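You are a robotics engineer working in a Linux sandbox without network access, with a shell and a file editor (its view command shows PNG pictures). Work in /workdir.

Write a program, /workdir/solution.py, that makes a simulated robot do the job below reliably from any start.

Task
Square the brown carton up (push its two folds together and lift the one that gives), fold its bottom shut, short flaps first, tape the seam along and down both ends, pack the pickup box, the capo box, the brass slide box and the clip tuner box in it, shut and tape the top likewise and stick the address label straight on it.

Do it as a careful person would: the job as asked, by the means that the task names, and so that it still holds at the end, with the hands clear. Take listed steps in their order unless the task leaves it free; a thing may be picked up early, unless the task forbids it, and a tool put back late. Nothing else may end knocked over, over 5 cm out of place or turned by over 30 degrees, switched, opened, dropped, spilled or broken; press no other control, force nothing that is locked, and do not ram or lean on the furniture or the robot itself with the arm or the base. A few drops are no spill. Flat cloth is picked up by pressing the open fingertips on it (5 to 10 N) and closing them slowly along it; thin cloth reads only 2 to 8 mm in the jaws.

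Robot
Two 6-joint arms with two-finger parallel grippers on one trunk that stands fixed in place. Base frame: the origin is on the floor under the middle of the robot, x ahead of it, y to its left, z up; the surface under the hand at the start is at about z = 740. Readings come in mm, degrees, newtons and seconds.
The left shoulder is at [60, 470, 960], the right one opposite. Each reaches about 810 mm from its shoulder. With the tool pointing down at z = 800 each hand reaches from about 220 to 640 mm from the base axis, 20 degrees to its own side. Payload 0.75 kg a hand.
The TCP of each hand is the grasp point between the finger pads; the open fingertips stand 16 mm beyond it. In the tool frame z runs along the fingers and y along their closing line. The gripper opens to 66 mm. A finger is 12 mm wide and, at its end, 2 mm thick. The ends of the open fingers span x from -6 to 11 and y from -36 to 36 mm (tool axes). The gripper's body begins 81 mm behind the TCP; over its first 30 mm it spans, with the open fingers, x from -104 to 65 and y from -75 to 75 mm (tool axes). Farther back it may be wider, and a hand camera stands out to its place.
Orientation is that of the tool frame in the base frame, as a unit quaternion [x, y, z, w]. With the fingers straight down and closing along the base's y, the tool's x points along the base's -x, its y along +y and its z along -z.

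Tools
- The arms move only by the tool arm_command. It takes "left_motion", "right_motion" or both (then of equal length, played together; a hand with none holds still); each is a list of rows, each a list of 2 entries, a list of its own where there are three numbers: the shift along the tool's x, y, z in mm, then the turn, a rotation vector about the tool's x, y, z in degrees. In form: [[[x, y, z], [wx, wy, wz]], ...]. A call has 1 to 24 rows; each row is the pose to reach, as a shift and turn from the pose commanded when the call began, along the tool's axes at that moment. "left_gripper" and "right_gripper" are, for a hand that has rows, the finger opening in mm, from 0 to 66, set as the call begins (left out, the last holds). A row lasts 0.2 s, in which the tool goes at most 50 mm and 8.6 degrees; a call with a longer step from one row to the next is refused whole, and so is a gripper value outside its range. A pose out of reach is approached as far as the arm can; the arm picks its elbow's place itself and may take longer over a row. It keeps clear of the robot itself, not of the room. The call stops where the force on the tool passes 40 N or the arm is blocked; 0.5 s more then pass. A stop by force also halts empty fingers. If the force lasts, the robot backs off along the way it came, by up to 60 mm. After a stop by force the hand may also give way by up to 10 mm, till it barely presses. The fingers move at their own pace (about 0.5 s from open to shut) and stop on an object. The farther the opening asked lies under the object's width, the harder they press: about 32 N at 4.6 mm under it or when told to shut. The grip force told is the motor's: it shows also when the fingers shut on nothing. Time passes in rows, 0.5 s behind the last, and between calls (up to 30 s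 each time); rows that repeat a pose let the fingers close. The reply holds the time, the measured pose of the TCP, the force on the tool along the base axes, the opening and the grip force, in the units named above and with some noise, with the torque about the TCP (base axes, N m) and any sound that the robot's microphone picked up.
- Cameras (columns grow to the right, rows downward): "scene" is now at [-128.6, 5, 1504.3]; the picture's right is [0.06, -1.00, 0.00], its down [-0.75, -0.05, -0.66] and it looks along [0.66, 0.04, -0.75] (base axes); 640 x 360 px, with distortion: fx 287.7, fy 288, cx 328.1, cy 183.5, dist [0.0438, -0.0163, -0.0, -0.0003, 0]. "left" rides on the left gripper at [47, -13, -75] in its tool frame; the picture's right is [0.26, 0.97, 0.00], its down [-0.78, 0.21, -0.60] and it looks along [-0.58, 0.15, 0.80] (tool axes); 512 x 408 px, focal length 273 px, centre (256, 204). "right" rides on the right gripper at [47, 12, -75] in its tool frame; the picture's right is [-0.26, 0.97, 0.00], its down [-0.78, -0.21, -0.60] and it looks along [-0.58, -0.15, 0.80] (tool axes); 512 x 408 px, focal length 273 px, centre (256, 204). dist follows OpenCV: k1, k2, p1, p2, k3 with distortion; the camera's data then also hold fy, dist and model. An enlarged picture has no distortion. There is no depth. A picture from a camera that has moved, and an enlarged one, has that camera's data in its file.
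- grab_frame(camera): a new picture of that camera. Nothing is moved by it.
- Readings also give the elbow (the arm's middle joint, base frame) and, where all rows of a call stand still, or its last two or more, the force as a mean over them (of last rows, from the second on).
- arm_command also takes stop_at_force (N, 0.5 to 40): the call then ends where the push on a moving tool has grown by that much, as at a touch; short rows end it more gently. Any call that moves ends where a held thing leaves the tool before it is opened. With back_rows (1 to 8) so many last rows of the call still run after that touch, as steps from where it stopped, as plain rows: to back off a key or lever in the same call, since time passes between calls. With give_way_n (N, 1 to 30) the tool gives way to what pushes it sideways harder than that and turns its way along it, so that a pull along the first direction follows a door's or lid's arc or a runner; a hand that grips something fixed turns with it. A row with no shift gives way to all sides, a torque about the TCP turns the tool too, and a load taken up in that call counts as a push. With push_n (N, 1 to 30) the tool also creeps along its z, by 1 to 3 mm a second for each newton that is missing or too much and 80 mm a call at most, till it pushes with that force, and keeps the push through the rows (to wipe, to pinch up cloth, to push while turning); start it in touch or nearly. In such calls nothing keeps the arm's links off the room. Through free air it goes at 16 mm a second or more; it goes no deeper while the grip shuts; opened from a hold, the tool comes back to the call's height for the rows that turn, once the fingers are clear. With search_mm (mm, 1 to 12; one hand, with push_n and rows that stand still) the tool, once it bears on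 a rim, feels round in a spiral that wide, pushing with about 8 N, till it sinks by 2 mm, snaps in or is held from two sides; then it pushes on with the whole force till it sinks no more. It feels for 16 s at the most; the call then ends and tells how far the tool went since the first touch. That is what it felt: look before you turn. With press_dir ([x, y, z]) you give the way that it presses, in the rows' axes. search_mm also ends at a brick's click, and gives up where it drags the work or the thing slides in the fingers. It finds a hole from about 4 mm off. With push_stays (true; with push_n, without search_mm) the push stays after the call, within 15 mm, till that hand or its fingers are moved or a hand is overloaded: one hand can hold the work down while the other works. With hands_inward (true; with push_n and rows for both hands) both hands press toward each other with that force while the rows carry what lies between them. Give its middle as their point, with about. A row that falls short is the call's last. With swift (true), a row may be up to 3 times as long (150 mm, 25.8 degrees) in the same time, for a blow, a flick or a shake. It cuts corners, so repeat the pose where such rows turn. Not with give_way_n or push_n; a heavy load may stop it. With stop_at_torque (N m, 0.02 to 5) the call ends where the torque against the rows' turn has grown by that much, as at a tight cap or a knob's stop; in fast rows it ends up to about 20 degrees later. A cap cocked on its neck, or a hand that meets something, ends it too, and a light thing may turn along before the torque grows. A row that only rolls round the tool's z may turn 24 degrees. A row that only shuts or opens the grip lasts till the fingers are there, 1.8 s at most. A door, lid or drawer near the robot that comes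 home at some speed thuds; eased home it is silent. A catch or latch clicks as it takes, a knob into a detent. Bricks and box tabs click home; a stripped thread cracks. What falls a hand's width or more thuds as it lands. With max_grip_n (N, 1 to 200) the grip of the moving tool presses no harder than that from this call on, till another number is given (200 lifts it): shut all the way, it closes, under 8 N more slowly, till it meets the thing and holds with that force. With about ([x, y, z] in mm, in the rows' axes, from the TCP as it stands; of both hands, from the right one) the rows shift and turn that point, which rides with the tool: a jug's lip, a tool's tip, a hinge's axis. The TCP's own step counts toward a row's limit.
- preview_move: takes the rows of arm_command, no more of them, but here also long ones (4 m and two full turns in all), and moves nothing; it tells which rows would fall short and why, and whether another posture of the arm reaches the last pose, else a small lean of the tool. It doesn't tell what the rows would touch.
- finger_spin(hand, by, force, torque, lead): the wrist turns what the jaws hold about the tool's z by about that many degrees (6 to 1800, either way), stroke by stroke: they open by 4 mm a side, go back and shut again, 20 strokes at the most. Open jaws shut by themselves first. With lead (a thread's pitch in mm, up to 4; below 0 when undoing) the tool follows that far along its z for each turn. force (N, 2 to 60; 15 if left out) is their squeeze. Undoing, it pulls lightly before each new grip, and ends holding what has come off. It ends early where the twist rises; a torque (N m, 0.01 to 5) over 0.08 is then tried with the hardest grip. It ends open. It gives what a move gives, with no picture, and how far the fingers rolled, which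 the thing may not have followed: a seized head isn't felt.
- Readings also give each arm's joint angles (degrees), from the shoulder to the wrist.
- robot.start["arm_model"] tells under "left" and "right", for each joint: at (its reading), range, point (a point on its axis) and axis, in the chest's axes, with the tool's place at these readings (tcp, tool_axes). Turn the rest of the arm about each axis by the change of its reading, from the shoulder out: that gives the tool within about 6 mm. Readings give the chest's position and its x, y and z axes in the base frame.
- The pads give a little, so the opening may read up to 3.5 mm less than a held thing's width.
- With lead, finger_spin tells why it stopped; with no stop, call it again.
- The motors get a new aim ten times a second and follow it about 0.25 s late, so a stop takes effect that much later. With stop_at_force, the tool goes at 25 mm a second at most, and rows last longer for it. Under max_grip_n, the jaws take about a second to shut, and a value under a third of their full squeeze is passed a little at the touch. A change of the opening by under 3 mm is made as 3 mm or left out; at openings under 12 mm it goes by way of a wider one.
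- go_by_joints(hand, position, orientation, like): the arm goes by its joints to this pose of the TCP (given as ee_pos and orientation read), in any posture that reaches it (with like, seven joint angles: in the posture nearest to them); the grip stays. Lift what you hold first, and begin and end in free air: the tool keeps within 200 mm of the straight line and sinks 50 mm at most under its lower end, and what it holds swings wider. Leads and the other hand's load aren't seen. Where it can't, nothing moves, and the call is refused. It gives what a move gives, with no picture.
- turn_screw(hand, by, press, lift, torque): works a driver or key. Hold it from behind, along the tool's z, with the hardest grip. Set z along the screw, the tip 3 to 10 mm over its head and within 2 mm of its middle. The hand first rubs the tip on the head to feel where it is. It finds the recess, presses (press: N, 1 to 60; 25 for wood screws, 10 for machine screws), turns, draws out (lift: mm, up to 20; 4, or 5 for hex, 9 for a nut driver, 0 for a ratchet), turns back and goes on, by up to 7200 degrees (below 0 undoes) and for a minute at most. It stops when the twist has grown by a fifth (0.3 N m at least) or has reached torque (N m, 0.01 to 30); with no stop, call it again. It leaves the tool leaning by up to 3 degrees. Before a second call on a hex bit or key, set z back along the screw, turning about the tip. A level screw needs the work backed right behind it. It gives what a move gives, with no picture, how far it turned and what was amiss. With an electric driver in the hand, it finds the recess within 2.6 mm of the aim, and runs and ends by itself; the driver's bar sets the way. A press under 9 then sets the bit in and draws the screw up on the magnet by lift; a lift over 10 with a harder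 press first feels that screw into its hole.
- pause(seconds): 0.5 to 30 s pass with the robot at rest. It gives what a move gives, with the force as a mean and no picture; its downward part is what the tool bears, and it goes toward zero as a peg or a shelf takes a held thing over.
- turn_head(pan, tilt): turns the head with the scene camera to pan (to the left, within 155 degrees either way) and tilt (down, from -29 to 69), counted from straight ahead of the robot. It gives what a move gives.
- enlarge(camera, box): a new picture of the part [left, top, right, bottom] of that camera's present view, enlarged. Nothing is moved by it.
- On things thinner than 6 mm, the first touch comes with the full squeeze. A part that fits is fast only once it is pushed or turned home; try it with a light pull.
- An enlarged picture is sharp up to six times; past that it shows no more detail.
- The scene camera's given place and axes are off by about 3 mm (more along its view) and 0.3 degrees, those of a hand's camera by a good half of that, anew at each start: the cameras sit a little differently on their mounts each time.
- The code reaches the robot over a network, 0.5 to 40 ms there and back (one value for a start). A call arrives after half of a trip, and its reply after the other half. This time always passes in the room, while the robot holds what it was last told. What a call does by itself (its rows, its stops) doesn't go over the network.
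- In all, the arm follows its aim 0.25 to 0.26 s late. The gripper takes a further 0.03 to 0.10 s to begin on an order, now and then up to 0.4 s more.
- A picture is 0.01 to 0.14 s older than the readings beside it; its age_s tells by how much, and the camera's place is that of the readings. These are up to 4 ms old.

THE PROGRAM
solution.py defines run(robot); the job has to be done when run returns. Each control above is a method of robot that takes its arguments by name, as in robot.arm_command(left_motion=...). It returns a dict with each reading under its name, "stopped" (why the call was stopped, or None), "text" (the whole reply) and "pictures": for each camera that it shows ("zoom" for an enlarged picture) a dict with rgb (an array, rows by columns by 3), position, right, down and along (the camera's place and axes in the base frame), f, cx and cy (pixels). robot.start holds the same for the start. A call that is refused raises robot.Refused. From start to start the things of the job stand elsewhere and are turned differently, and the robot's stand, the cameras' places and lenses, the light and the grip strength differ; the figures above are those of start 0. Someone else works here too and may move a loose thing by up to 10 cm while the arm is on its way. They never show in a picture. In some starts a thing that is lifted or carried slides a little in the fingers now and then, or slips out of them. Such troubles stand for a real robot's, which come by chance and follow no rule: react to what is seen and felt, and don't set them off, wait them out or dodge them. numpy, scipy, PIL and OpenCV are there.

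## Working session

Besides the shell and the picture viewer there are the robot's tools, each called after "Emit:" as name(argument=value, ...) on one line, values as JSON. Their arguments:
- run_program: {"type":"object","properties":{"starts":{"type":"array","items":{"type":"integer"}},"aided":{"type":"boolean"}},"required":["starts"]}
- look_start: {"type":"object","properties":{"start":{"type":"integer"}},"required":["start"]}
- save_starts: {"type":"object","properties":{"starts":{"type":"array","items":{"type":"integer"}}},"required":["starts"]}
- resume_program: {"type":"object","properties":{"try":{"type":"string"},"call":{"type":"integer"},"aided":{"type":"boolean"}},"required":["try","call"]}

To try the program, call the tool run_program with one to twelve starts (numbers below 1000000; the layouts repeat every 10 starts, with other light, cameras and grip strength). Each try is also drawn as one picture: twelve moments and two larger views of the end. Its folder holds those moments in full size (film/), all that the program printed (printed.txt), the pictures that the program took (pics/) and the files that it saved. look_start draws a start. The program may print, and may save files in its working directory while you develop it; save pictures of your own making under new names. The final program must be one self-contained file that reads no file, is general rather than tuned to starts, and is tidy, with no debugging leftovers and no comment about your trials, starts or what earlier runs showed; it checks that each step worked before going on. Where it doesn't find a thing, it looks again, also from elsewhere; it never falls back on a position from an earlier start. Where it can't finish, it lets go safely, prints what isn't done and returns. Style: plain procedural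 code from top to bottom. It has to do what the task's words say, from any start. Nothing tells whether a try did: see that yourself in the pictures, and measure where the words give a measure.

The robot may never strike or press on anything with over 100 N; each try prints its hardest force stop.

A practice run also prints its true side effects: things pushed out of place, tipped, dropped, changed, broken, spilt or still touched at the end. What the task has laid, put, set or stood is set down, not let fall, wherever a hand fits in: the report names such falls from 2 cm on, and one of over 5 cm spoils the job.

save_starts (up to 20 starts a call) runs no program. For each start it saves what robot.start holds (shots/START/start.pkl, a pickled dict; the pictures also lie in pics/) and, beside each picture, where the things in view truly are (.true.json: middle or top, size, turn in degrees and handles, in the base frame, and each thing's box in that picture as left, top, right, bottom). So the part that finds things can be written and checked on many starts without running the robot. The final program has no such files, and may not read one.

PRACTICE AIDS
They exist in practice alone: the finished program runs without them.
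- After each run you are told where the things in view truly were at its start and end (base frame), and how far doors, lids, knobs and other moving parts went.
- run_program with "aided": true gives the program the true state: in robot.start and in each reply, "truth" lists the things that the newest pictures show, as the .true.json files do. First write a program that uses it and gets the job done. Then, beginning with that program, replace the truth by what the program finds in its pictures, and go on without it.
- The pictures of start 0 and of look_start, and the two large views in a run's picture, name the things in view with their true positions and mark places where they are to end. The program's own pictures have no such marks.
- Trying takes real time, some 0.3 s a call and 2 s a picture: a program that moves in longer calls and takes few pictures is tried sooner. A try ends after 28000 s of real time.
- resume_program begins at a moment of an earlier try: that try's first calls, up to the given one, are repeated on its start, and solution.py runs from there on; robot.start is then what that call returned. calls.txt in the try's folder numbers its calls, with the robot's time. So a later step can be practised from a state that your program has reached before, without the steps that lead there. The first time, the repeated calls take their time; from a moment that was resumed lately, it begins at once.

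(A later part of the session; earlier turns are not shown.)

View /workdir/tmp/a.png

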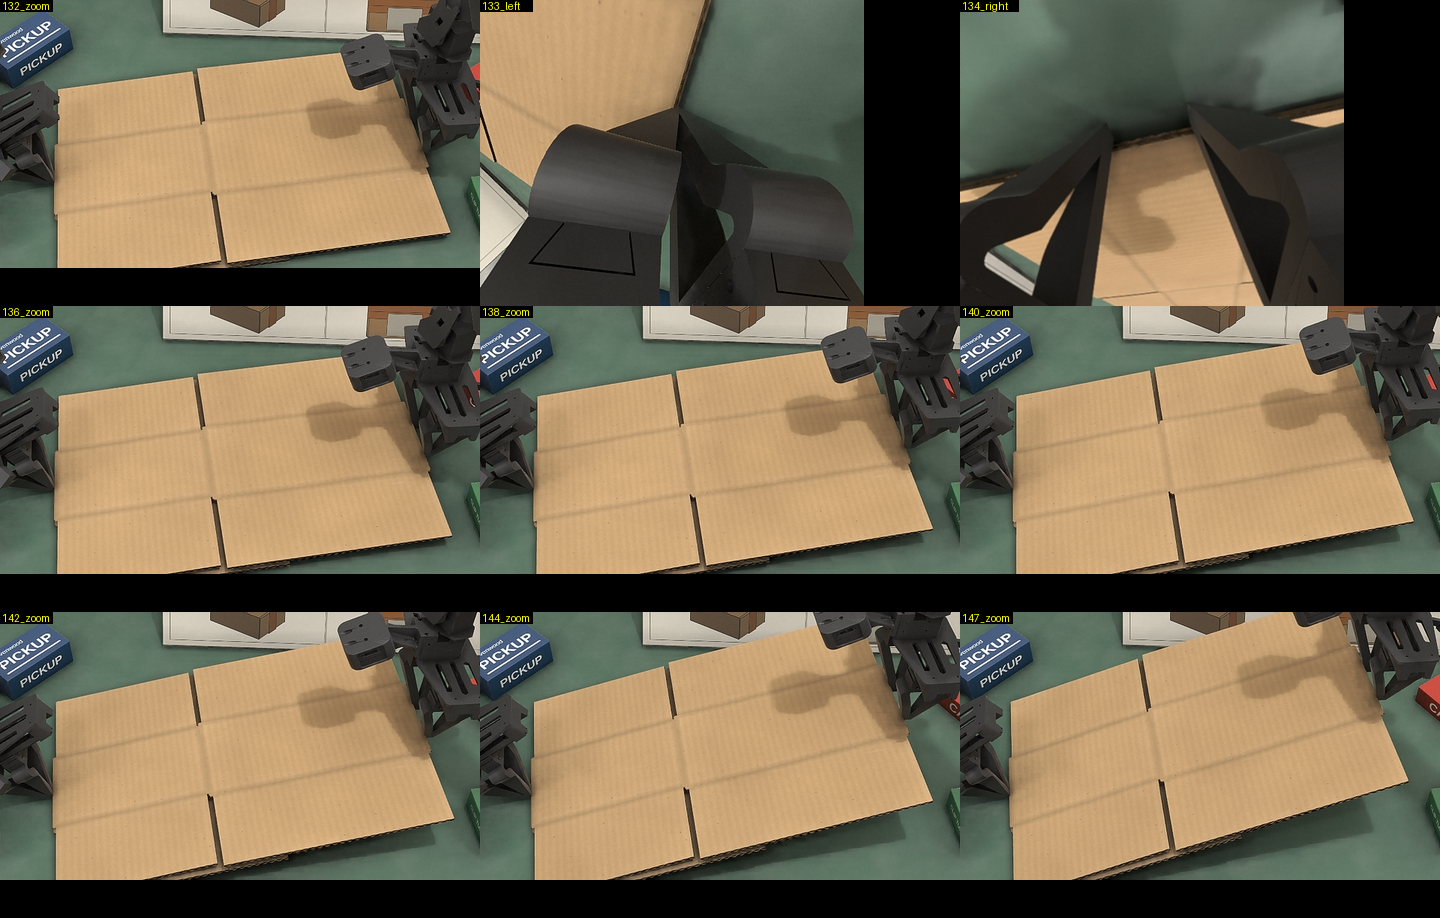

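```bash
cd /workdir; ls; wc -l src/*.py dev/*.py; cat src/10_base.py
```

```text
dev
pics
runs
shots
solution.py
src
start0
tmp
   404 src/10_base.py
   182 src/20_cam.py
    88 src/30_see.py
   122 src/40_find.py
    99 src/45_carton.py
   120 src/50_boxes.py
   143 src/60_square.py
    80 src/65_flaps.py
    21 src/90_run.py
    33 dev/cal1.py
    28 dev/cal2.py
    39 dev/cal3.py
    26 dev/cal4.py
    35 dev/cal5.py
    23 dev/cal6.py
    41 dev/calsel.py
    35 dev/dry.py
    23 dev/dry1.py
    26 dev/evalsee.py
    32 dev/exp_flip.py
    32 dev/exp_hold.py
    20 dev/exp_label.py
    21 dev/exp_shut.py
    19 dev/exp_standup.py
    40 dev/exp_turn90.py
    29 dev/geo.py
   122 dev/harness.py
    39 dev/kin.py
   321 dev/lib.py
    14 dev/m.py
    12 dev/plot.py
    27 dev/sag.py
    34 dev/stiff.py
    26 dev/wsel.py
  2356 total
"""Set up the flat carton, pack the four boxes in it, tape it shut and label it.

Lengths are in mm, angles in degrees, forces in N. Poses are 4 x 4 matrices in the base frame.
"""
from types import SimpleNamespace

import cv2
import numpy as np
from scipy.optimize import least_squares, minimize
from scipy.spatial.transform import Rotation

HANDS = ("left", "right")
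SIDE = {"left": 1, "right": -1}
TABLE = 740.0
X, Y, UP = np.eye(3)
TIP = np.array([0.0, 0.0, 16.0])

# What the program knows about the robot and the room; filled in by run().
S = SimpleNamespace()


class Failed(Exception):
    """A step could not be done."""


def need(condition, what):
    if not condition:
        raise Failed(what)


# ---------------------------------------------------------------- geometry

def vec(*values):
    return np.array(values, float)


def unit(v):
    return v / np.linalg.norm(v)


def sin(angle):
    return np.sin(np.radians(angle))


def cos(angle):
    return np.cos(np.radians(angle))


def wrap(angle, period=360):
    return (angle + period / 2) % period - period / 2


def heading(angle):
    return vec(cos(angle), sin(angle), 0)


def bearing(v):
    return np.degrees(np.arctan2(v[1], v[0]))


def turn(axis, angle=1.0):
    """Rotation about a unit axis by an angle, or by a rotation vector alone."""
    return cv2.Rodrigues(np.radians(axis * angle))[0]


def turn_vector(rotation):
    return Rotation.from_matrix(rotation).as_rotvec(degrees=True)


def pose(position, rotation=np.eye(3)):
    result = np.eye(4)
    result[:3, :3], result[:3, 3] = rotation, position
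    return result


def place(frame, points):
    return np.asarray(points, float) @ frame[:3, :3].T + frame[:3, 3]


def inverse(frame):
    return pose(-frame[:3, 3] @ frame[:3, :3], frame[:3, :3].T)


def shifted(frame, shift):
    return pose(frame[:3, 3] + shift, frame[:3, :3])


def flat_pose(x, y, yaw, z=TABLE):
    return pose((x, y, z), turn(UP, yaw))


def axes(along, closing):
    """Tool axes from the direction of the fingers and, roughly, their closing line."""
    z = unit(along)
    y = unit(closing - z * (closing @ z))
    return np.column_stack([np.cross(y, z), y, z])


def pointing(yaw, pitch=0.0):
    """Tool axes with the fingers swung up from straight down toward the bearing yaw."""
    return axes(heading(yaw) * sin(pitch) - UP * cos(pitch), heading(yaw + 90))


def tip_at(point, rotation):
    return pose(point - rotation @ TIP, rotation)


# ---------------------------------------------------------------- model of the arms

UPPER_ARM, FOREARM, WRIST, CRANK = 305.9, 300.0, 199.7, 11.22
LIMITS = vec([-175, -104, 2, -175, -105, -175], [175, 70, 178, 175, 126, 175])
STIFFNESS = vec(80, 250, 250, 60, 100, 20)          # N m per radian
FRICTION = vec(0.28, 0.1, 0.21, 0.09, 0.1, 0.36)    # degrees of lag without load
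READ_JOINTS = [0, 1, 3, 4, 5, 6]


def shoulder(hand):
    return vec(60, 470 * SIDE[hand], 960)


def chain(hand, joints):
    """The tool's pose, and each joint's axis and a point on it."""
    s = -SIDE[hand]
    waist = turn(UP, s * joints[0])
    forearm = waist @ turn(Y, joints[1] + joints[2])
    rolled = forearm @ turn(UP, s * joints[3])
    tool = rolled @ turn(Y, joints[4]) @ turn(UP, s * joints[5])
    root = shoulder(hand)
    elbow = root + waist @ turn(Y, joints[1] + CRANK)[:, 2] * UPPER_ARM
    wrist = elbow + forearm[:, 2] * FOREARM
    lines = np.array([s * UP, waist[:, 1], waist[:, 1], s * forearm[:, 2], rolled[:, 1], s * tool[:, 2]])
    return pose(wrist + tool[:, 2] * WRIST, tool), lines, np.array([root, root, elbow, wrist, wrist, wrist])


def read_pose(hand, joints):
    """The tool's pose as the robot reckons it."""
    return chain(hand, joints)[0]


def tool_pose(hand, joints):
    """The tool's true pose at these true joint angles."""
    return S.base[hand] @ read_pose(hand, joints)


def joints_for(hand, goal, near=None):
    """Joint angles for a pose: those nearest to near, else with the wrist bent down. None if too far."""
    s, goal = -SIDE[hand], inverse(S.base[hand]) @ goal
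    wrist = place(goal, -WRIST * UP) - shoulder(hand)
    reach = np.linalg.norm(wrist)
    if not 60 < reach < UPPER_ARM + FOREARM - 3:
        return None
    waist, drop = bearing(wrist), np.degrees(np.arccos(wrist[2] / reach))
    a, b = (np.degrees(np.arccos((m * m + reach * reach - n * n) / (2 * m * reach)))
            for m, n in ((UPPER_ARM, FOREARM), (FOREARM, UPPER_ARM)))
    rest = (turn(UP, waist) @ turn(Y, drop + b)).T @ goal[:3, :3]
    down = vec(s * waist, drop - a - CRANK, a + b + CRANK, s * bearing(rest[:, 2]),
               np.degrees(np.arccos(np.clip(rest[2, 2], -1, 1))), s * bearing((-rest[2, 0], rest[2, 1])))
    if near is None:
        return down
    options = [near + wrap(q - near) for q in (down, down * vec(1, 1, 1, 1, -1, 1) + vec(0, 0, 0, 180, 0, 180))]
    return min(options, key=lambda q: np.abs(q - near).sum())


def joint_margin(hand, joints):
    """How many degrees a posture is from the joint limits and from a straight wrist or elbow."""
    if joints is None:
        return -99.0
    read = joints - S.offset[hand]
    return min((read - LIMITS[0]).min(), (LIMITS[1] - read).min(), abs(read[4]) - 5, read[2] - 20)


def path_joints(hand, poses):
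    """The first posture for a sequence of poses, and the smallest joint margin along it."""
    first = joints = joints_for(hand, poses[0])
    margin = joint_margin(hand, joints)
    for goal in poses[1:]:
        if joints is not None:
            joints = joints_for(hand, goal, joints)
            margin = min(margin, joint_margin(hand, joints))
    return first, margin


def spring_lead(hand, joints, force):
    """How far each joint has to be led to bear its load and the force, and its friction lag."""
    tool, lines, points = chain(hand, joints)

    def torque(point, pull):
        return (lines * np.cross(point - points, pull)).sum(1) / 1000

    own = (torque(points[2], 3.65 * UP) * vec(1, 1, 0, 0, 0, 0) + torque(points[3], 3.74 * UP)
           + torque(place(tool, (-10, 0, 100 - WRIST)), 4.86 * UP))
    weight, middle = S.load[hand]
    extra = torque(place(tool, middle), weight * UP) + torque(place(tool, S.contact[hand]), force)
    return np.degrees((own + extra) / STIFFNESS), FRICTION + 0.275 * np.degrees(np.abs(2 * own + extra) / STIFFNESS)


# ---------------------------------------------------------------- keeping clear

def hand_points(gap):
    """Points on the outline of the fingers and the gripper's body, in the tool frame."""
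    points = [(x, s * (gap / 2 + 2 + 0.4 * back), 16 - back) for s in (1, -1) for back in (0, 12, 25, 45, 65, 86)
              for x in (-4 - 0.36 * back, 7 + 0.21 * back)]
    points += [(x, y, z) for x in (-20, 20) for y in (-75, -38, 0, 38, 75) for z in (-70, -97)]
    points += [(x, y, z) for x, z in ((62, -72), (65, -110), (-60, -88), (-108, -90), (-110, -135), (30, -200),
                                      (-35, -200)) for y in (-30, 0, 30)]
    return np.array(points, float)


def block(frame, size):
    """An obstacle: a box of that size standing on the frame's origin."""
    return frame, np.asarray(size, float)


def clearance(points, blocks):
    """The smallest distance of the points from the blocks, below zero inside one."""
    least = 999.0
    for frame, size in blocks:
        out = np.abs(place(inverse(frame), points) - UP * size / 2) - size / 2
        least = min(least, (np.linalg.norm(np.maximum(out, 0), axis=1) + np.minimum(out.max(1), 0)).min())
    return least


def arm_points(hand, joints):
    tool, _, points = chain(hand, joints)
    forearm = np.linspace(points[2], points[3], 7) - 35 * UP
    return place(S.base[hand], np.vstack([place(tool, hand_points(S.gap[hand])), place(tool, S.held[hand]), forearm]))


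def other(hand):
    return HANDS[hand == "left"]


def room_for(hand, postures):
    """The smallest clearance of the arm in these postures from the room and from the other arm."""
    points = np.vstack([arm_points(hand, joints) for joints in postures])
    partner = arm_points(other(hand), S.joints[other(hand)])
    apart = np.linalg.norm(points[:, None] - partner, axis=2).min()
    return min(clearance(points, S.blocks.values()), apart - 35)


# ---------------------------------------------------------------- moving

def read_joints(hand):
    return np.array(S.reading[hand + "_joint angles"])[READ_JOINTS]


def actual(hand):
    """Where the tool truly is."""
    joints = read_joints(hand)
    read = pose(S.reading[hand + "_ee_pos"], Rotation.from_quat(S.reading[hand + "_orientation"]).as_matrix())
    return tool_pose(hand, joints + S.offset[hand]) @ inverse(read_pose(hand, joints)) @ read


def aim(hand):
    """Where the tool is meant to be."""
    return tool_pose(hand, S.joints[hand])


def lag(hand):
    """How far the tool is from where it is meant to be."""
    return actual(hand)[:3, 3] - aim(hand)[:3, 3]


def gap_of(hand):
    return S.reading[hand + "_finger_gap"]


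def anchor_command(hand):
    """Give the arm an absolute command where it stands, since rows are only relative to the last one."""
    joints = read_joints(hand)
    S.joints[hand], S.force[hand], S.way[hand] = joints + S.offset[hand], np.zeros(3), np.zeros(6)
    S.sent[hand] = read_pose(hand, joints + spring_lead(hand, S.joints[hand], np.zeros(3))[0])
    S.reading = S.robot.go_by_joints(hand=hand, position=S.sent[hand][:3, 3].tolist(),
                                     orientation=Rotation.from_matrix(S.sent[hand][:3, :3]).as_quat().tolist(),
                                     like=np.insert(joints, 2, 0).tolist())
    S.adrift.discard(hand)


def commands_for(hand, steps):
    """The poses to command so that the soft arm truly follows these (joints, force) steps."""
    last = S.joints[hand] + spring_lead(hand, S.joints[hand], S.force[hand])[0]
    commands = []
    for joints, force in steps:
        lead, friction = spring_lead(hand, joints, force)
        S.way[hand] = np.clip(S.way[hand] + (joints + lead - last) / 0.15, -1, 1)
        last = joints + lead
        commands.append(read_pose(hand, np.clip(last - S.offset[hand] + S.way[hand] * friction, *LIMITS)))
    return commands


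def play(steps, grips, options):
    """Send equally long lists of (joints, force) steps. Returns why they were stopped, or None."""
    commands = {hand: commands_for(hand, steps[hand]) for hand in steps}
    for start in range(0, len(next(iter(steps.values()))), 24):
        request = dict(options)
        for hand in steps:
            rows = [inverse(S.sent[hand]) @ command for command in commands[hand][start:start + 24]]
            request[hand + "_motion"] = [[row[:3, 3].tolist(), turn_vector(row[:3, :3]).tolist()] for row in rows]
            if hand in grips:
                request[hand + "_gripper"] = S.gap[hand] = float(grips[hand])
        S.reading = S.robot.arm_command(**request)
        S.heard += S.reading.get("heard") or ""
        stopped = S.reading["stopped"] or next((key for key in S.reading if "out of reach" in key), None)
        for hand in steps:
            S.joints[hand], S.force[hand] = steps[hand][start:start + 24][-1]
            S.sent[hand] = commands[hand][start:start + 24][-1]
            if stopped or "push_n" in options:
                S.joints[hand] = read_joints(hand) + S.offset[hand]
                S.sent[hand] = read_pose(hand, read_joints(hand) + spring_lead(hand, S.joints[hand], S.force[hand])[0])
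                S.adrift.add(hand)
        if stopped:
            return stopped
    return None


def move(left=None, right=None, step=25.0, swing=6.0, hold=0, grips=None, **options):
    """Move along straight lines through waypoints, each a pose or a pair of pose and force to exert.

    step and swing are the most mm and degrees per row. Returns why the move was stopped, or None.
    """
    grips = grips or {}
    ways = {hand: way for hand, way in zip(HANDS, (left, right)) if way is not None or hand in grips}
    for hand, way in ways.items():
        way = [(aim(hand), S.force[hand])] + ([] if way is None else way if isinstance(way, list) else [way])
        ways[hand] = [point if isinstance(point, tuple) else (point, np.zeros(3)) for point in way]
    steps = {hand: [] for hand in ways}
    for index in range(max(2, *map(len, ways.values())) - 1):
        legs = {hand: (way[min(index, len(way) - 1)], way[min(index + 1, len(way) - 1)]) for hand, way in ways.items()}
        spins = {hand: turn_vector(b[0][:3, :3] @ a[0][:3, :3].T) for hand, (a, b) in legs.items()}
        count = max(max(np.linalg.norm(b[0][:3, 3] - a[0][:3, 3]) / step, np.linalg.norm(spins[hand]) / swing,
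                        np.linalg.norm(b[1] - a[1]) / 3, 1) for hand, (a, b) in legs.items())
        for hand, (a, b) in legs.items():
            for t in np.linspace(0, 1, int(np.ceil(count)) + 1)[1:]:
                goal = pose(a[0][:3, 3] * (1 - t) + b[0][:3, 3] * t, turn(spins[hand], t) @ a[0][:3, :3])
                joints = joints_for(hand, goal, steps[hand][-1][0] if steps[hand] else S.joints[hand])
                need(joints is not None, f"the {hand} hand cannot reach far enough")
                steps[hand].append((joints, a[1] * (1 - t) + b[1] * t))
    return play({hand: rows + rows[-1:] * hold for hand, rows in steps.items()}, grips, options)


def grip(hand, gap, **options):
    move(grips={hand: gap}, hold=3, **options)


def nudge(hand, *shifts, **options):
    """Shift the tool, without force, through these offsets from where it is meant to be."""
    return move(**{hand: [shifted(aim(hand), shift) for shift in shifts]}, **options)


def push(hand, direction, force, goal=None, **options):
    """Let the tool feel its way in a direction till it pushes with that force, and keep it up on the way to goal."""
    return move(**{hand: goal or aim(hand)}, push_n=force, press_dir=(direction @ S.sent[hand][:3, :3]).tolist(),
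                **options)


def sweep(hand, start, end, pace):
    """Postures on the straight line in joint space, close enough together to be rows."""
    coarse = [tool_pose(hand, joints) for joints in np.linspace(start, end, 9)]
    changes = [inverse(a) @ b for a, b in zip(coarse, coarse[1:])]
    count = 8 * max(max(np.linalg.norm(c[:3, 3]) / 36, np.linalg.norm(turn_vector(c[:3, :3])) / 6.5) for c in changes)
    count = int(np.ceil(max(count, np.abs(end - start).max() / 9, 1e-3) / pace))
    return list(np.linspace(start, end, count + 1)[1:])


def raised(hand, joints, height):
    """The posture with the tool that much higher, drawn in toward the shoulder as far as need be."""
    tool = tool_pose(hand, joints)
    inward = unit((shoulder(hand) - place(tool, -WRIST * UP)) * vec(1, 1, 0))
    for pull in range(0, height + 1, 20):
        higher = joints_for(hand, shifted(tool, UP * height + inward * pull), joints)
        if higher is not None and higher[2] > 30:
            return np.r_[higher[:3], higher[3:] if joint_margin(hand, higher) > 2 else joints[3:]]
    return joints


def travel(hand, goal, gap=None, pace=1.0):
    """Take the arm through free air to a pose or a posture, as high over the things as it has to."""
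    end = joints_for(hand, goal) if goal.ndim == 2 else goal
    need(joint_margin(hand, end) > 0, f"the {hand} hand cannot take the pose that it needs")
    if hand in S.adrift:
        anchor_command(hand)
    start = S.joints[hand]
    enough = min(30, room_for(hand, [start]) - 2, room_for(hand, [end]) - 2)
    routes = []
    for first, last in ((0, 0), (0, 70), (70, 0), (70, 70), (0, 180), (180, 0), (70, 180), (180, 70), (180, 180),
                        (300, 300)):
        stops = [start, raised(hand, start, first), raised(hand, end, last), end]
        route = [joints for a, b in zip(stops, stops[1:]) for joints in sweep(hand, a, b, pace)]
        routes.append((room_for(hand, route), route))
        if routes[-1][0] >= enough:
            break
    room, route = max(routes, key=lambda entry: entry[0])
    need(room >= min(enough, 5), f"there is no free way for the {hand} hand")
    stopped = play({hand: [(joints, np.zeros(3)) for joints in route]}, {} if gap is None else {hand: gap}, {})
    if stopped and np.abs(S.joints[hand] - start).max() > 5:
        return travel(hand, end, pace=pace)
    need(not stopped, f"the {hand} arm was stopped on its way: {stopped}")


def park(*hands):
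    """Take hands out of the head camera's view of the table."""
    for hand in hands:
        travel(hand, pose((270, 500 * SIDE[hand], 1100), pointing(0)))
```

```bash
cd /workdir; cat src/45_carton.py src/60_square.py src/65_flaps.py src/90_run.py; cat solution.py
```

```text
# ---------------------------------------------------------------- seeing the carton

LENGTH, WIDTH, FLAP, TUBE = 240.0, 170.0, 85.0, 271.0
# Heights over the table of the flaps' hinges: standing on the open top flaps, and on the taped bottom.
BOTTOM_UP, UPRIGHT = 187.0, 100.0
# The flaps' inward directions in the carton's frame, whose x runs along the seam.
RIGHT, BACK, LEFT, FRONT = range(4)
INWARD = np.array([-X, -Y, X, Y])


def tube_faces(angle):
    """The carton lying on a long wall, its short walls raised by an angle. The origin is in its left fold."""
    x, z = WIDTH * cos(angle), WIDTH * sin(angle) + 6
    section = vec([-2, 0], [LENGTH + 2, 0], [LENGTH + 2 + x, z], [-2 + x, z])
    return prism(section, -TUBE / 2, TUBE / 2)[..., [0, 2, 1]]


def carton_faces(rim, flaps=(0, 0, 0, 0), skew=0.0):
    """The standing carton: four walls, then its four upper flaps, folded in by these angles."""
    corners = vec([1, 1], [-1, 1], [-1, -1], [1, -1]) * (LENGTH + 4, WIDTH + 4) / 2
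    corners[:, 0] += corners[:, 1] * sin(skew)
    walls = prism(corners, 0, rim)[:4]
    hinges = walls[:, [3, 2]] - UP * vec(4, 0, 4, 0)[:, None, None]
    lips = FLAP * (cos(vec(*flaps))[:, None] * UP + sin(vec(*flaps))[:, None] * INWARD)
    return np.vstack([walls, np.hstack([hinges, hinges[:, ::-1] + lips[:, None]])])


def carton_evidence(view):
    """Per pixel: 1 for what must be the carton, -1 for what cannot be it, else 0."""
    masks = colours(view)
    weights = (masks["brown"] | masks["orange"]).astype(np.float32) - (masks["table"] | masks["white"])
    rows, columns = np.indices(weights.shape)
    pixels = project(S.backdrop, on_plane(view, np.dstack([columns, rows]), UP * TABLE)).astype(np.float32)
    doubtful = cv2.remap(S.brown_backdrop, pixels, None, cv2.INTER_NEAREST) > 0
    if S.gun is not None:
        doubtful |= outline(view, place(S.gun, np.vstack([ROLL, cuboid(vec(90, 70, 54), -25, 15, -27)]))) > 0
    weights[doubtful & (weights > 0)] = 0
    return weights


def note_backdrop():
    """Remember what is brown beside the table and on the leaflet, and find the table's front edge."""
    view = S.backdrop = look(vec(520, 0, TABLE + 60), 900)
    masks = colours(view)
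    top = cv2.morphologyEx(masks["table"].astype(np.uint8), cv2.MORPH_OPEN, np.ones((5, 5)))
    points = on_plane(view, np.argwhere(top)[:, ::-1], UP * TABLE)
    points = points[(points[:, 0] < 800) & (np.abs(points[:, 1]) < 700)]
    hull = cv2.convexHull(points[:, :2].astype(np.float32))[:, 0]
    S.table_edge = next(x for x in range(100, 800, 4) if cv2.pointPolygonTest(hull, (x, -50), False) > 0) + 12
    inside = outline(view, [np.c_[hull, np.full(len(hull), TABLE)]])
    inside[outline(view, place(S.blocks["leaflet"][0], cuboid(S.blocks["leaflet"][1] - (0, 0, 8), low=8))) > 0] = 0
    S.brown_backdrop = cv2.dilate(((masks["brown"] | masks["orange"]) & (inside == 0)).astype(np.uint8), np.ones((3, 3)))


def fit_carton(view, faces_for, guesses):
    """The pose and shape value for which the carton's outline fits best, or None if it fits badly."""
    weights = carton_evidence(view)

    def faces(values):
        return place(flat_pose(*values[:3]), faces_for(values[3]))

    def merit(values):
        return covered(view, faces(values), weights)

    values, score = climb(merit, max(guesses, key=merit), vec(8, 8, 4, 6), 3)
    near = cv2.dilate(outline(view, faces(values)), np.ones((61, 61)))
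    quality = score / max(np.count_nonzero((weights > 0) & (near > 0)), 0.4 * outline(view, faces(values)).sum(), 1)
    return (flat_pose(*values[:3]), values[3], quality) if quality > 0.9 else None


def carton_spots(view, height):
    return [points.mean(0) for points in blobs(view, carton_evidence(view) > 0, TABLE + height, 20000)[:1]]


def find_tube(view):
    """The left fold of the lying carton, with x toward the right one, and how far it is opened; or None."""
    guesses = [np.r_[on_plane(view, project(view, np.r_[spot, TABLE]), UP * (TABLE + WIDTH / 2 * sin(angle)))[:2]
                     - heading(yaw)[:2] * (LENGTH + WIDTH * cos(angle)) / 2, yaw, angle]
               for spot in carton_spots(view, 0) for yaw in range(-150, -29, 6) for angle in range(2, 120, 11)]
    return fit_carton(view, tube_faces, guesses) if guesses else None


def find_standing(view, rim, flaps=(0, 0, 0, 0)):
    """The middle of the standing carton's footprint, with x along the seam, and its skew; or None."""
    guesses = [np.r_[spot + (x, y), yaw, 0] for spot in carton_spots(view, rim / 2 + 30)
               for yaw in range(-165, 15, 12) for x in (-30, 0, 30) for y in (-20, 0, 20)]
    return fit_carton(view, lambda skew: carton_faces(rim, flaps, skew), guesses) if guesses else None


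def see_standing(rim, flaps=(0, 0, 0, 0)):
    """The standing carton's frame at the height of its hinges, or None."""
    found = find_standing(look(vec(S.work[0, 3], -40, TABLE + rim / 2 + 40), 480), rim, flaps)
    if found is None:
        return None
    S.blocks["carton"] = block(found[0], (LENGTH + 6, WIDTH + 6, rim + FLAP * cos(min(*flaps, 90)) + 2))
    S.skew = found[1]
    return found[0] @ pose(UP * rim)


# ---------------------------------------------------------------- squaring the carton up

def blend(first, last, share):
    """A pose on the table that is that share of the way from one to another."""
    yaw = bearing(first[:, 0])
    return flat_pose(*(first[:2, 3] * (1 - share) + last[:2, 3] * share), yaw + wrap(bearing(last[:, 0]) - yaw) * share)


def see_tube():
    found = seek(find_tube, vec(430, 20, TABLE + 60))
    need(found is not None, "the carton was not found")
    fold, angle = found[:2]
    left, right = min(0, WIDTH * cos(angle)), max(0, WIDTH * cos(angle)) + LENGTH
    S.blocks["carton"] = block(fold @ pose(X * (left + right) / 2), (right - left + 4, TUBE, WIDTH * sin(angle) + 7))
    return fold, angle


def at_folds(fold, angle, squeeze=0.0, off=vec(0, 0, 0)):
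    """The left fingertips low against the left fold, the right fingers against the fold that is to rise."""
    yaw, u = bearing(fold[:, 0]), fold[:3, 0]
    left = tip_at(place(fold, vec(-4, 0, 1) + off * (-1, 1, 1)), pointing(yaw, 29 + angle / 6) @ turn(UP, -90))
    right = tip_at(place(fold, vec(LENGTH + 7 + WIDTH * cos(angle), 0, max(2, WIDTH * sin(angle) - 8)) + off),
                   pointing(yaw + 180, 5))
    return {"left": (left, u * squeeze - UP * min(squeeze, 3)), "right": (right, -u * squeeze)}


def move_both(stations, **options):
    return move(**{hand: [station[hand] for station in stations] for hand in HANDS}, **options)


def on_top_wall(hand, fold, angle, height=0.0, force=0.0):
    """A hand's open fingertips on the lying tube's upper wall, near its own end of it."""
    along, tool = (45, (0, 25)) if hand == "left" else (212, (180, 30))
    point = place(fold, (along + WIDTH * cos(angle), 0, 4 + WIDTH * sin(angle) + height))
    return tip_at(point, pointing(bearing(fold[:, 0]) + tool[0], tool[1])), -UP * force


def fingers_at_folds(fold, angle):
    """Points that the hands take up as they come to the folds."""
    return np.vstack([place(at_folds(fold, angle, off=vec(out, 0, 0))[hand][0], hand_points(gap))
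                      for hand, gap in zip(HANDS, (0, 40)) for out in (0, 12)])


def work_zone():
    """Points over the part of the table that the carton needs."""
    return vec(*[(S.work[0, 3] + x, y, TABLE + 20) for x in range(-155, 156, 31) for y in range(-222, 150, 31)])


def open_tube(seen, shift, angle, squeeze):
    """Push the folds together, lift the one that gives and bring the tube to where it will be stood up."""
    fold = seen @ pose(Y * shift)
    for hand, gap in zip(HANDS, (0, 40)):
        travel(hand, at_folds(fold, angle, off=vec(12, 0, 60))[hand][0], gap)
    if np.linalg.norm(see_tube()[0][:3, 3] - seen[:3, 3]) > 12:
        return None
    move_both([at_folds(fold, angle, off=vec(12, 0, z)) for z in (12, 0)], step=12)
    move_both([at_folds(fold, angle, force) for force in (2, squeeze if angle < 20 else 4)], step=4, hold=1)
    if angle < 20:
        move_both([at_folds(fold, a, np.interp(a, (25, 40), (squeeze, 6))) for a in range(4, 41, 3)], step=5, hold=1)
        if (lag("right") - lag("left")) @ fold[:3, 0] > 20:
            move_both([at_folds(fold, a, 6) for a in (30, 20, 10, 2)] + [at_folds(fold, 2, off=vec(12, 0, 0)),
                                                                         at_folds(fold, 2, off=vec(12, 0, 60))], step=12)
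            return None
    goal = flat_pose(S.work[0, 3] + 10, -20, -80) @ pose((-LENGTH / 2, shift, 0))
    move_both([at_folds(blend(fold, goal, share), max(angle, 40) * (1 - share) + 95 * share, 4 - 2 * share)
               for share in np.linspace(0, 1, 12)], step=12, swing=3, hold=1)
    return goal @ pose(-Y * shift)


def overbend(fold):
    """Bend the tube's creases well past square, so that they spring back to square."""
    u = fold[:3, 0]
    nudge("left", -u * 40 + UP * 20, -u * 60 + UP * 200, step=30)
    move(left=[on_top_wall("left", fold, 93, height) for height in (40, 12)], grips={"left": 60})
    move(left=on_top_wall("left", fold, 93, force=6), step=6, hold=1)
    nudge("right", u * 25, u * 40 + UP * 60)
    move(right=[on_top_wall("right", fold, 93, height) for height in (40, 12)], grips={"right": 60})
    move(right=on_top_wall("right", fold, 93, force=5), step=6, hold=1)
    nudge("left", UP * 40, UP * 90 - u * 220, step=30)
    sway_tube(fold, 93, 138)


def sway_tube(fold, start, end):
    """With the right fingers on the upper wall, lean the tube from one angle to another, and let it come back."""
    angles = np.r_[np.linspace(start, end, 8), np.linspace(end, 90, 8)]
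    move(right=[on_top_wall("right", fold, angle, force=4) for angle in angles], step=14)
    move(right=on_top_wall("right", fold, 90, 50), step=8)


def square_carton():
    for squeeze in (13, 17, 21, 21, 21):
        survey()
        fold, angle = see_tube()
        if abs(angle - 90) < 5:
            return
        if angle > 70:
            travel("right", on_top_wall("right", fold, angle, 40)[0], 60)
            move(right=[on_top_wall("right", fold, angle, 10), on_top_wall("right", fold, angle, force=5)], step=8)
            sway_tube(fold, angle, 145 if angle < 90 else 35)
            continue
        fixed = [S.blocks[name] for name in ("feeder", "roll", "handle", "stand")]
        fingers = {shift: fingers_at_folds(fold @ pose(Y * shift), angle) for shift in (0, -15, 15, -32, 32)}
        shift = max(fingers, key=lambda shift: min(15, clearance(fingers[shift], fixed)))
        clear_zone(np.vstack([fingers[shift], work_zone()]))
        fold = open_tube(fold, shift, angle, squeeze)
        if fold is not None:
            overbend(fold)
    raise Failed("the carton could not be squared up")


def best_way_round(hand, poses):
    """The poses, or all of them rolled by half a turn if that suits the arm better."""
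    rolled = [tool @ pose(0, turn(UP, 180)) for tool in poses]
    return max((poses, rolled), key=lambda way: path_joints(hand, way)[1])


def stand_carton():
    """Take the lying tube by its upper bottom flap and stand it, bottom up, at the work place."""
    for _ in range(3):
        fold, angle = see_tube()
        held = pose((WIDTH * cos(angle) - 25, 24 - TUBE, WIDTH + 4), axes(heading(50), UP))
        lying, standing = fold @ pose((LENGTH / 2, TUBE / 2, 0)), S.work @ pose(-Y * (WIDTH / 2 + 2))
        turned = flat_pose(*place(S.work, 0 * X)[:2], bearing(fold[:, 0])) @ pose(-Y * (WIDTH / 2 + 2))
        way = [lying @ held @ pose(-UP * 65), lying @ held]
        way += [blend(lying, turned, sin(tilt)) @ pose(UP * 12, turn(X, -tilt)) @ held for tilt in range(0, 91, 10)]
        way += [blend(turned, standing, share) @ pose(UP * 12, turn(X, -90)) @ held for share in (0.33, 0.67, 1)]
        way += [standing @ pose(-UP, turn(X, -90)) @ held @ pose(-UP * back) for back in (0, 75)]
        way = best_way_round("left", way)
        travel("left", way[0], 60)
        if np.linalg.norm(see_tube()[0][:3, 3] - fold[:3, 3]) < 12:
            move(left=way[1], step=15)
            grip("left", 0)
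            move(left=way[2:-2], step=15, swing=5)
            move(left=way[-2], step=5, hold=1)
            grip("left", 50)
            move(left=way[-1], step=15)
            S.blocks["carton"] = block(S.work, (LENGTH, WIDTH, TUBE))
        park("left")
        if see_standing(BOTTOM_UP) is not None:
            return
    raise Failed("the carton could not be stood on its top")


# ---------------------------------------------------------------- folding the flaps

def at(frame, tool, force=np.zeros(3)):
    """A waypoint that is given in a frame of the carton."""
    return frame @ tool, frame[:3, :3] @ force


def folded(flap, angle):
    """The direction from a flap's hinge to its edge."""
    return UP * cos(angle) + INWARD[flap] * sin(angle)


def short_flap_ramp(flap, angle):
    """Shut fingers whose sloping side bears on a short flap's edge, so that pressing down folds it in."""
    lean = np.interp(angle, (40, 100), (48, 0))
    side = max(angle, lean + 22)
    rotation = axes(Y * 0.45 - folded(flap, lean) * 0.89, folded(flap, lean + 90) * -INWARD[flap][0])
    hinge = vec(0, 25, -4) - INWARD[flap] * 119
    return tip_at(hinge + FLAP * folded(flap, angle) - 28 * folded(flap, side) - 3 * folded(flap, side + 90), rotation)


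def fold_short_flap(top, flap, start=0):
    first = short_flap_ramp(flap, start)
    travel("right", top @ shifted(first, vec(0, -40, 70)), 0)
    move(right=[top @ shifted(first, UP * z) for z in (25, 8)], step=15)
    stopped = move(right=[at(top, short_flap_ramp(flap, angle), INWARD[flap] * 1.5 - UP * 4)
                          for angle in range(start, 121, 5)], step=8, hold=1)
    nudge("right", UP * 60, UP * 160 - top[:3, 1] * 50, step=20)
    return stopped


def short_flap_hold(height, back=0):
    """Open fingers that hold both short flaps down, clear of the front flap's way."""
    rotation = axes(Y * 0.22 - folded(RIGHT, 38) * 0.975, -folded(RIGHT, 128))
    rotation = rotation if rotation[1, 0] < 0 else rotation @ turn(UP, 180)
    return tip_at(vec(62 - back, 48, height - 4) + 34.5 * folded(RIGHT, 128), rotation)


def front_flap_ramp(angle):
    """Shut fingers that ride on the front flap's edge at first and end with their tips on the flap."""
    rotation = pointing(115, np.interp(angle, (30, 90), (95, 42)))
    past = np.interp(angle, (45, 65), (25, -20))
    along = rotation @ vec(-sin(12), 0, cos(12)) if past > 0 else folded(FRONT, angle)
    return tip_at(vec(72, -WIDTH / 2, 0) + FLAP * folded(FRONT, angle) + along * past - rotation[:, 0] * 7, rotation)


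def back_flap_sweep(angle):
    """Open fingers astride the back flap; when it is down, one rests on each long flap."""
    return tip_at(vec(-60, WIDTH / 2 - 25, 2) + 60 * folded(BACK, angle), pointing(0, 45))


def fold_long_flaps(top):
    """Hold the short flaps down, fold the front flap over them, then the back one. The left hand keeps them shut."""
    travel("right", top @ shifted(front_flap_ramp(0), vec(0, -25, 45)), 0)
    travel("left", top @ short_flap_hold(130, 40), 66)
    move(left=[top @ short_flap_hold(*where) for where in ((105, 25), (70, 5), (35, 0))]
         + [at(top, short_flap_hold(0), -UP * 4)], step=10)
    ramp = [at(top, front_flap_ramp(angle), Y * 1.5 - UP * 5) for angle in range(0, 91, 5)]
    move(right=[top @ shifted(front_flap_ramp(0), UP * z) for z in (25, 8)] + ramp[:8], step=8, hold=1)
    move(left=[top @ short_flap_hold(*where) for where in ((50, 0), (110, 25), (170, 120))], step=20)
    move(right=ramp[8:] + [at(top, front_flap_ramp(90), -UP * 7)], step=8, hold=1)
    move(left=[top @ shifted(back_flap_sweep(0), vec(-20, 15, z)) for z in (110, 60)], grips={"left": 50})
    move(left=[top @ shifted(back_flap_sweep(0), Y * 12)]
         + [at(top, back_flap_sweep(angle), -UP * angle / 10) for angle in range(0, 91, 10)], step=8, hold=1)
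    S.busy.add("left")
    S.blocks["carton"] = block(flat_pose(*top[:2, 3], bearing(top[:, 0])), (LENGTH + 6, WIDTH + 6, top[2, 3] - TABLE + 5))
    nudge("right", UP * 50, UP * 120 - top[:3, 1] * 100)


def shut_flaps(rim):
    top = see_standing(rim)
    fold_short_flap(top, RIGHT)
    park("right")
    top = see_standing(rim, (60, 0, 0, 0))
    fold_short_flap(top, LEFT)
    park("right")
    top = see_standing(rim, (60, 0, 60, 0))
    fold_long_flaps(top)

# ---------------------------------------------------------------- the job

def begin(robot):
    S.robot, S.reading, S.heard, S.adrift = robot, robot.start, "", set(HANDS)
    S.head_error, S.gun, S.busy, S.unpacked = np.eye(4), None, set(), list(BOXES)
    S.blocks = {"table": block(flat_pose(600, 0, 0, TABLE - 200), (1200, 2400, 200)),
                "stand": block(flat_pose(0, 0, 0, 633), (360, 1400, 200))}
    for name in ("offset", "joints", "force", "way", "sent", "gap", "load", "contact", "held", "base", "mount",
                 "mount_error"):
        setattr(S, name, {})
    for hand in HANDS:
        S.offset[hand], S.base[hand], S.gap[hand] = np.zeros(6), np.eye(4), gap_of(hand)
        empty_hand(hand)
        S.mount[hand] = inverse(actual(hand)) @ as_view(robot.start["pictures"][hand]).frame
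        anchor_command(hand)


def look_around():
    note_backdrop()
    S.work = flat_pose(max(410, S.table_edge + 158), -70, -38)
import sys; sys.path.insert(0,'/workdir/dev')
from harness import *
from prog import *
def st(tag,fold):
    s=f'[{D.n}] {tag}'
    for h in HANDS: s+=f" | {place(inverse(fold),place(actual(h),TIP))} lag{lag(h)@fold[:3,:3]} F{vec(*S.reading[h+'_force'])@fold[:3,:3]}"
    out(s); peek(place(fold,(200,0,30)),300)
def body():
    survey(); fold,angle=see_tube(); clear_zone(np.vstack([fingers_at_folds(fold, angle), work_zone()]))
    for hand, gap in zip(HANDS, (0, 40)): travel(hand, at_folds(fold, angle, off=vec(12, 0, 60))[hand][0], gap)
    S.fold=fold; ckpt('hover')
    move_both([at_folds(fold, angle, off=vec(12, 0, z)) for z in (12, 0)], step=12); st('down',fold)
    move_both([at_folds(fold, angle, 2)], step=4, hold=1); st('2',fold)
    move_both([at_folds(fold, angle, 13)], step=4, hold=1); st('13',fold); S.robot.grab_frame(camera='left'); S.robot.grab_frame(camera='right')
    for a in (6,10,15,20,30,40):
        move_both([at_folds(fold, a, 13)], step=5, hold=1); st(a,fold)
    away()
def run(robot): main(robot,body,'065_start100/ck_look_around.pkl')
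```

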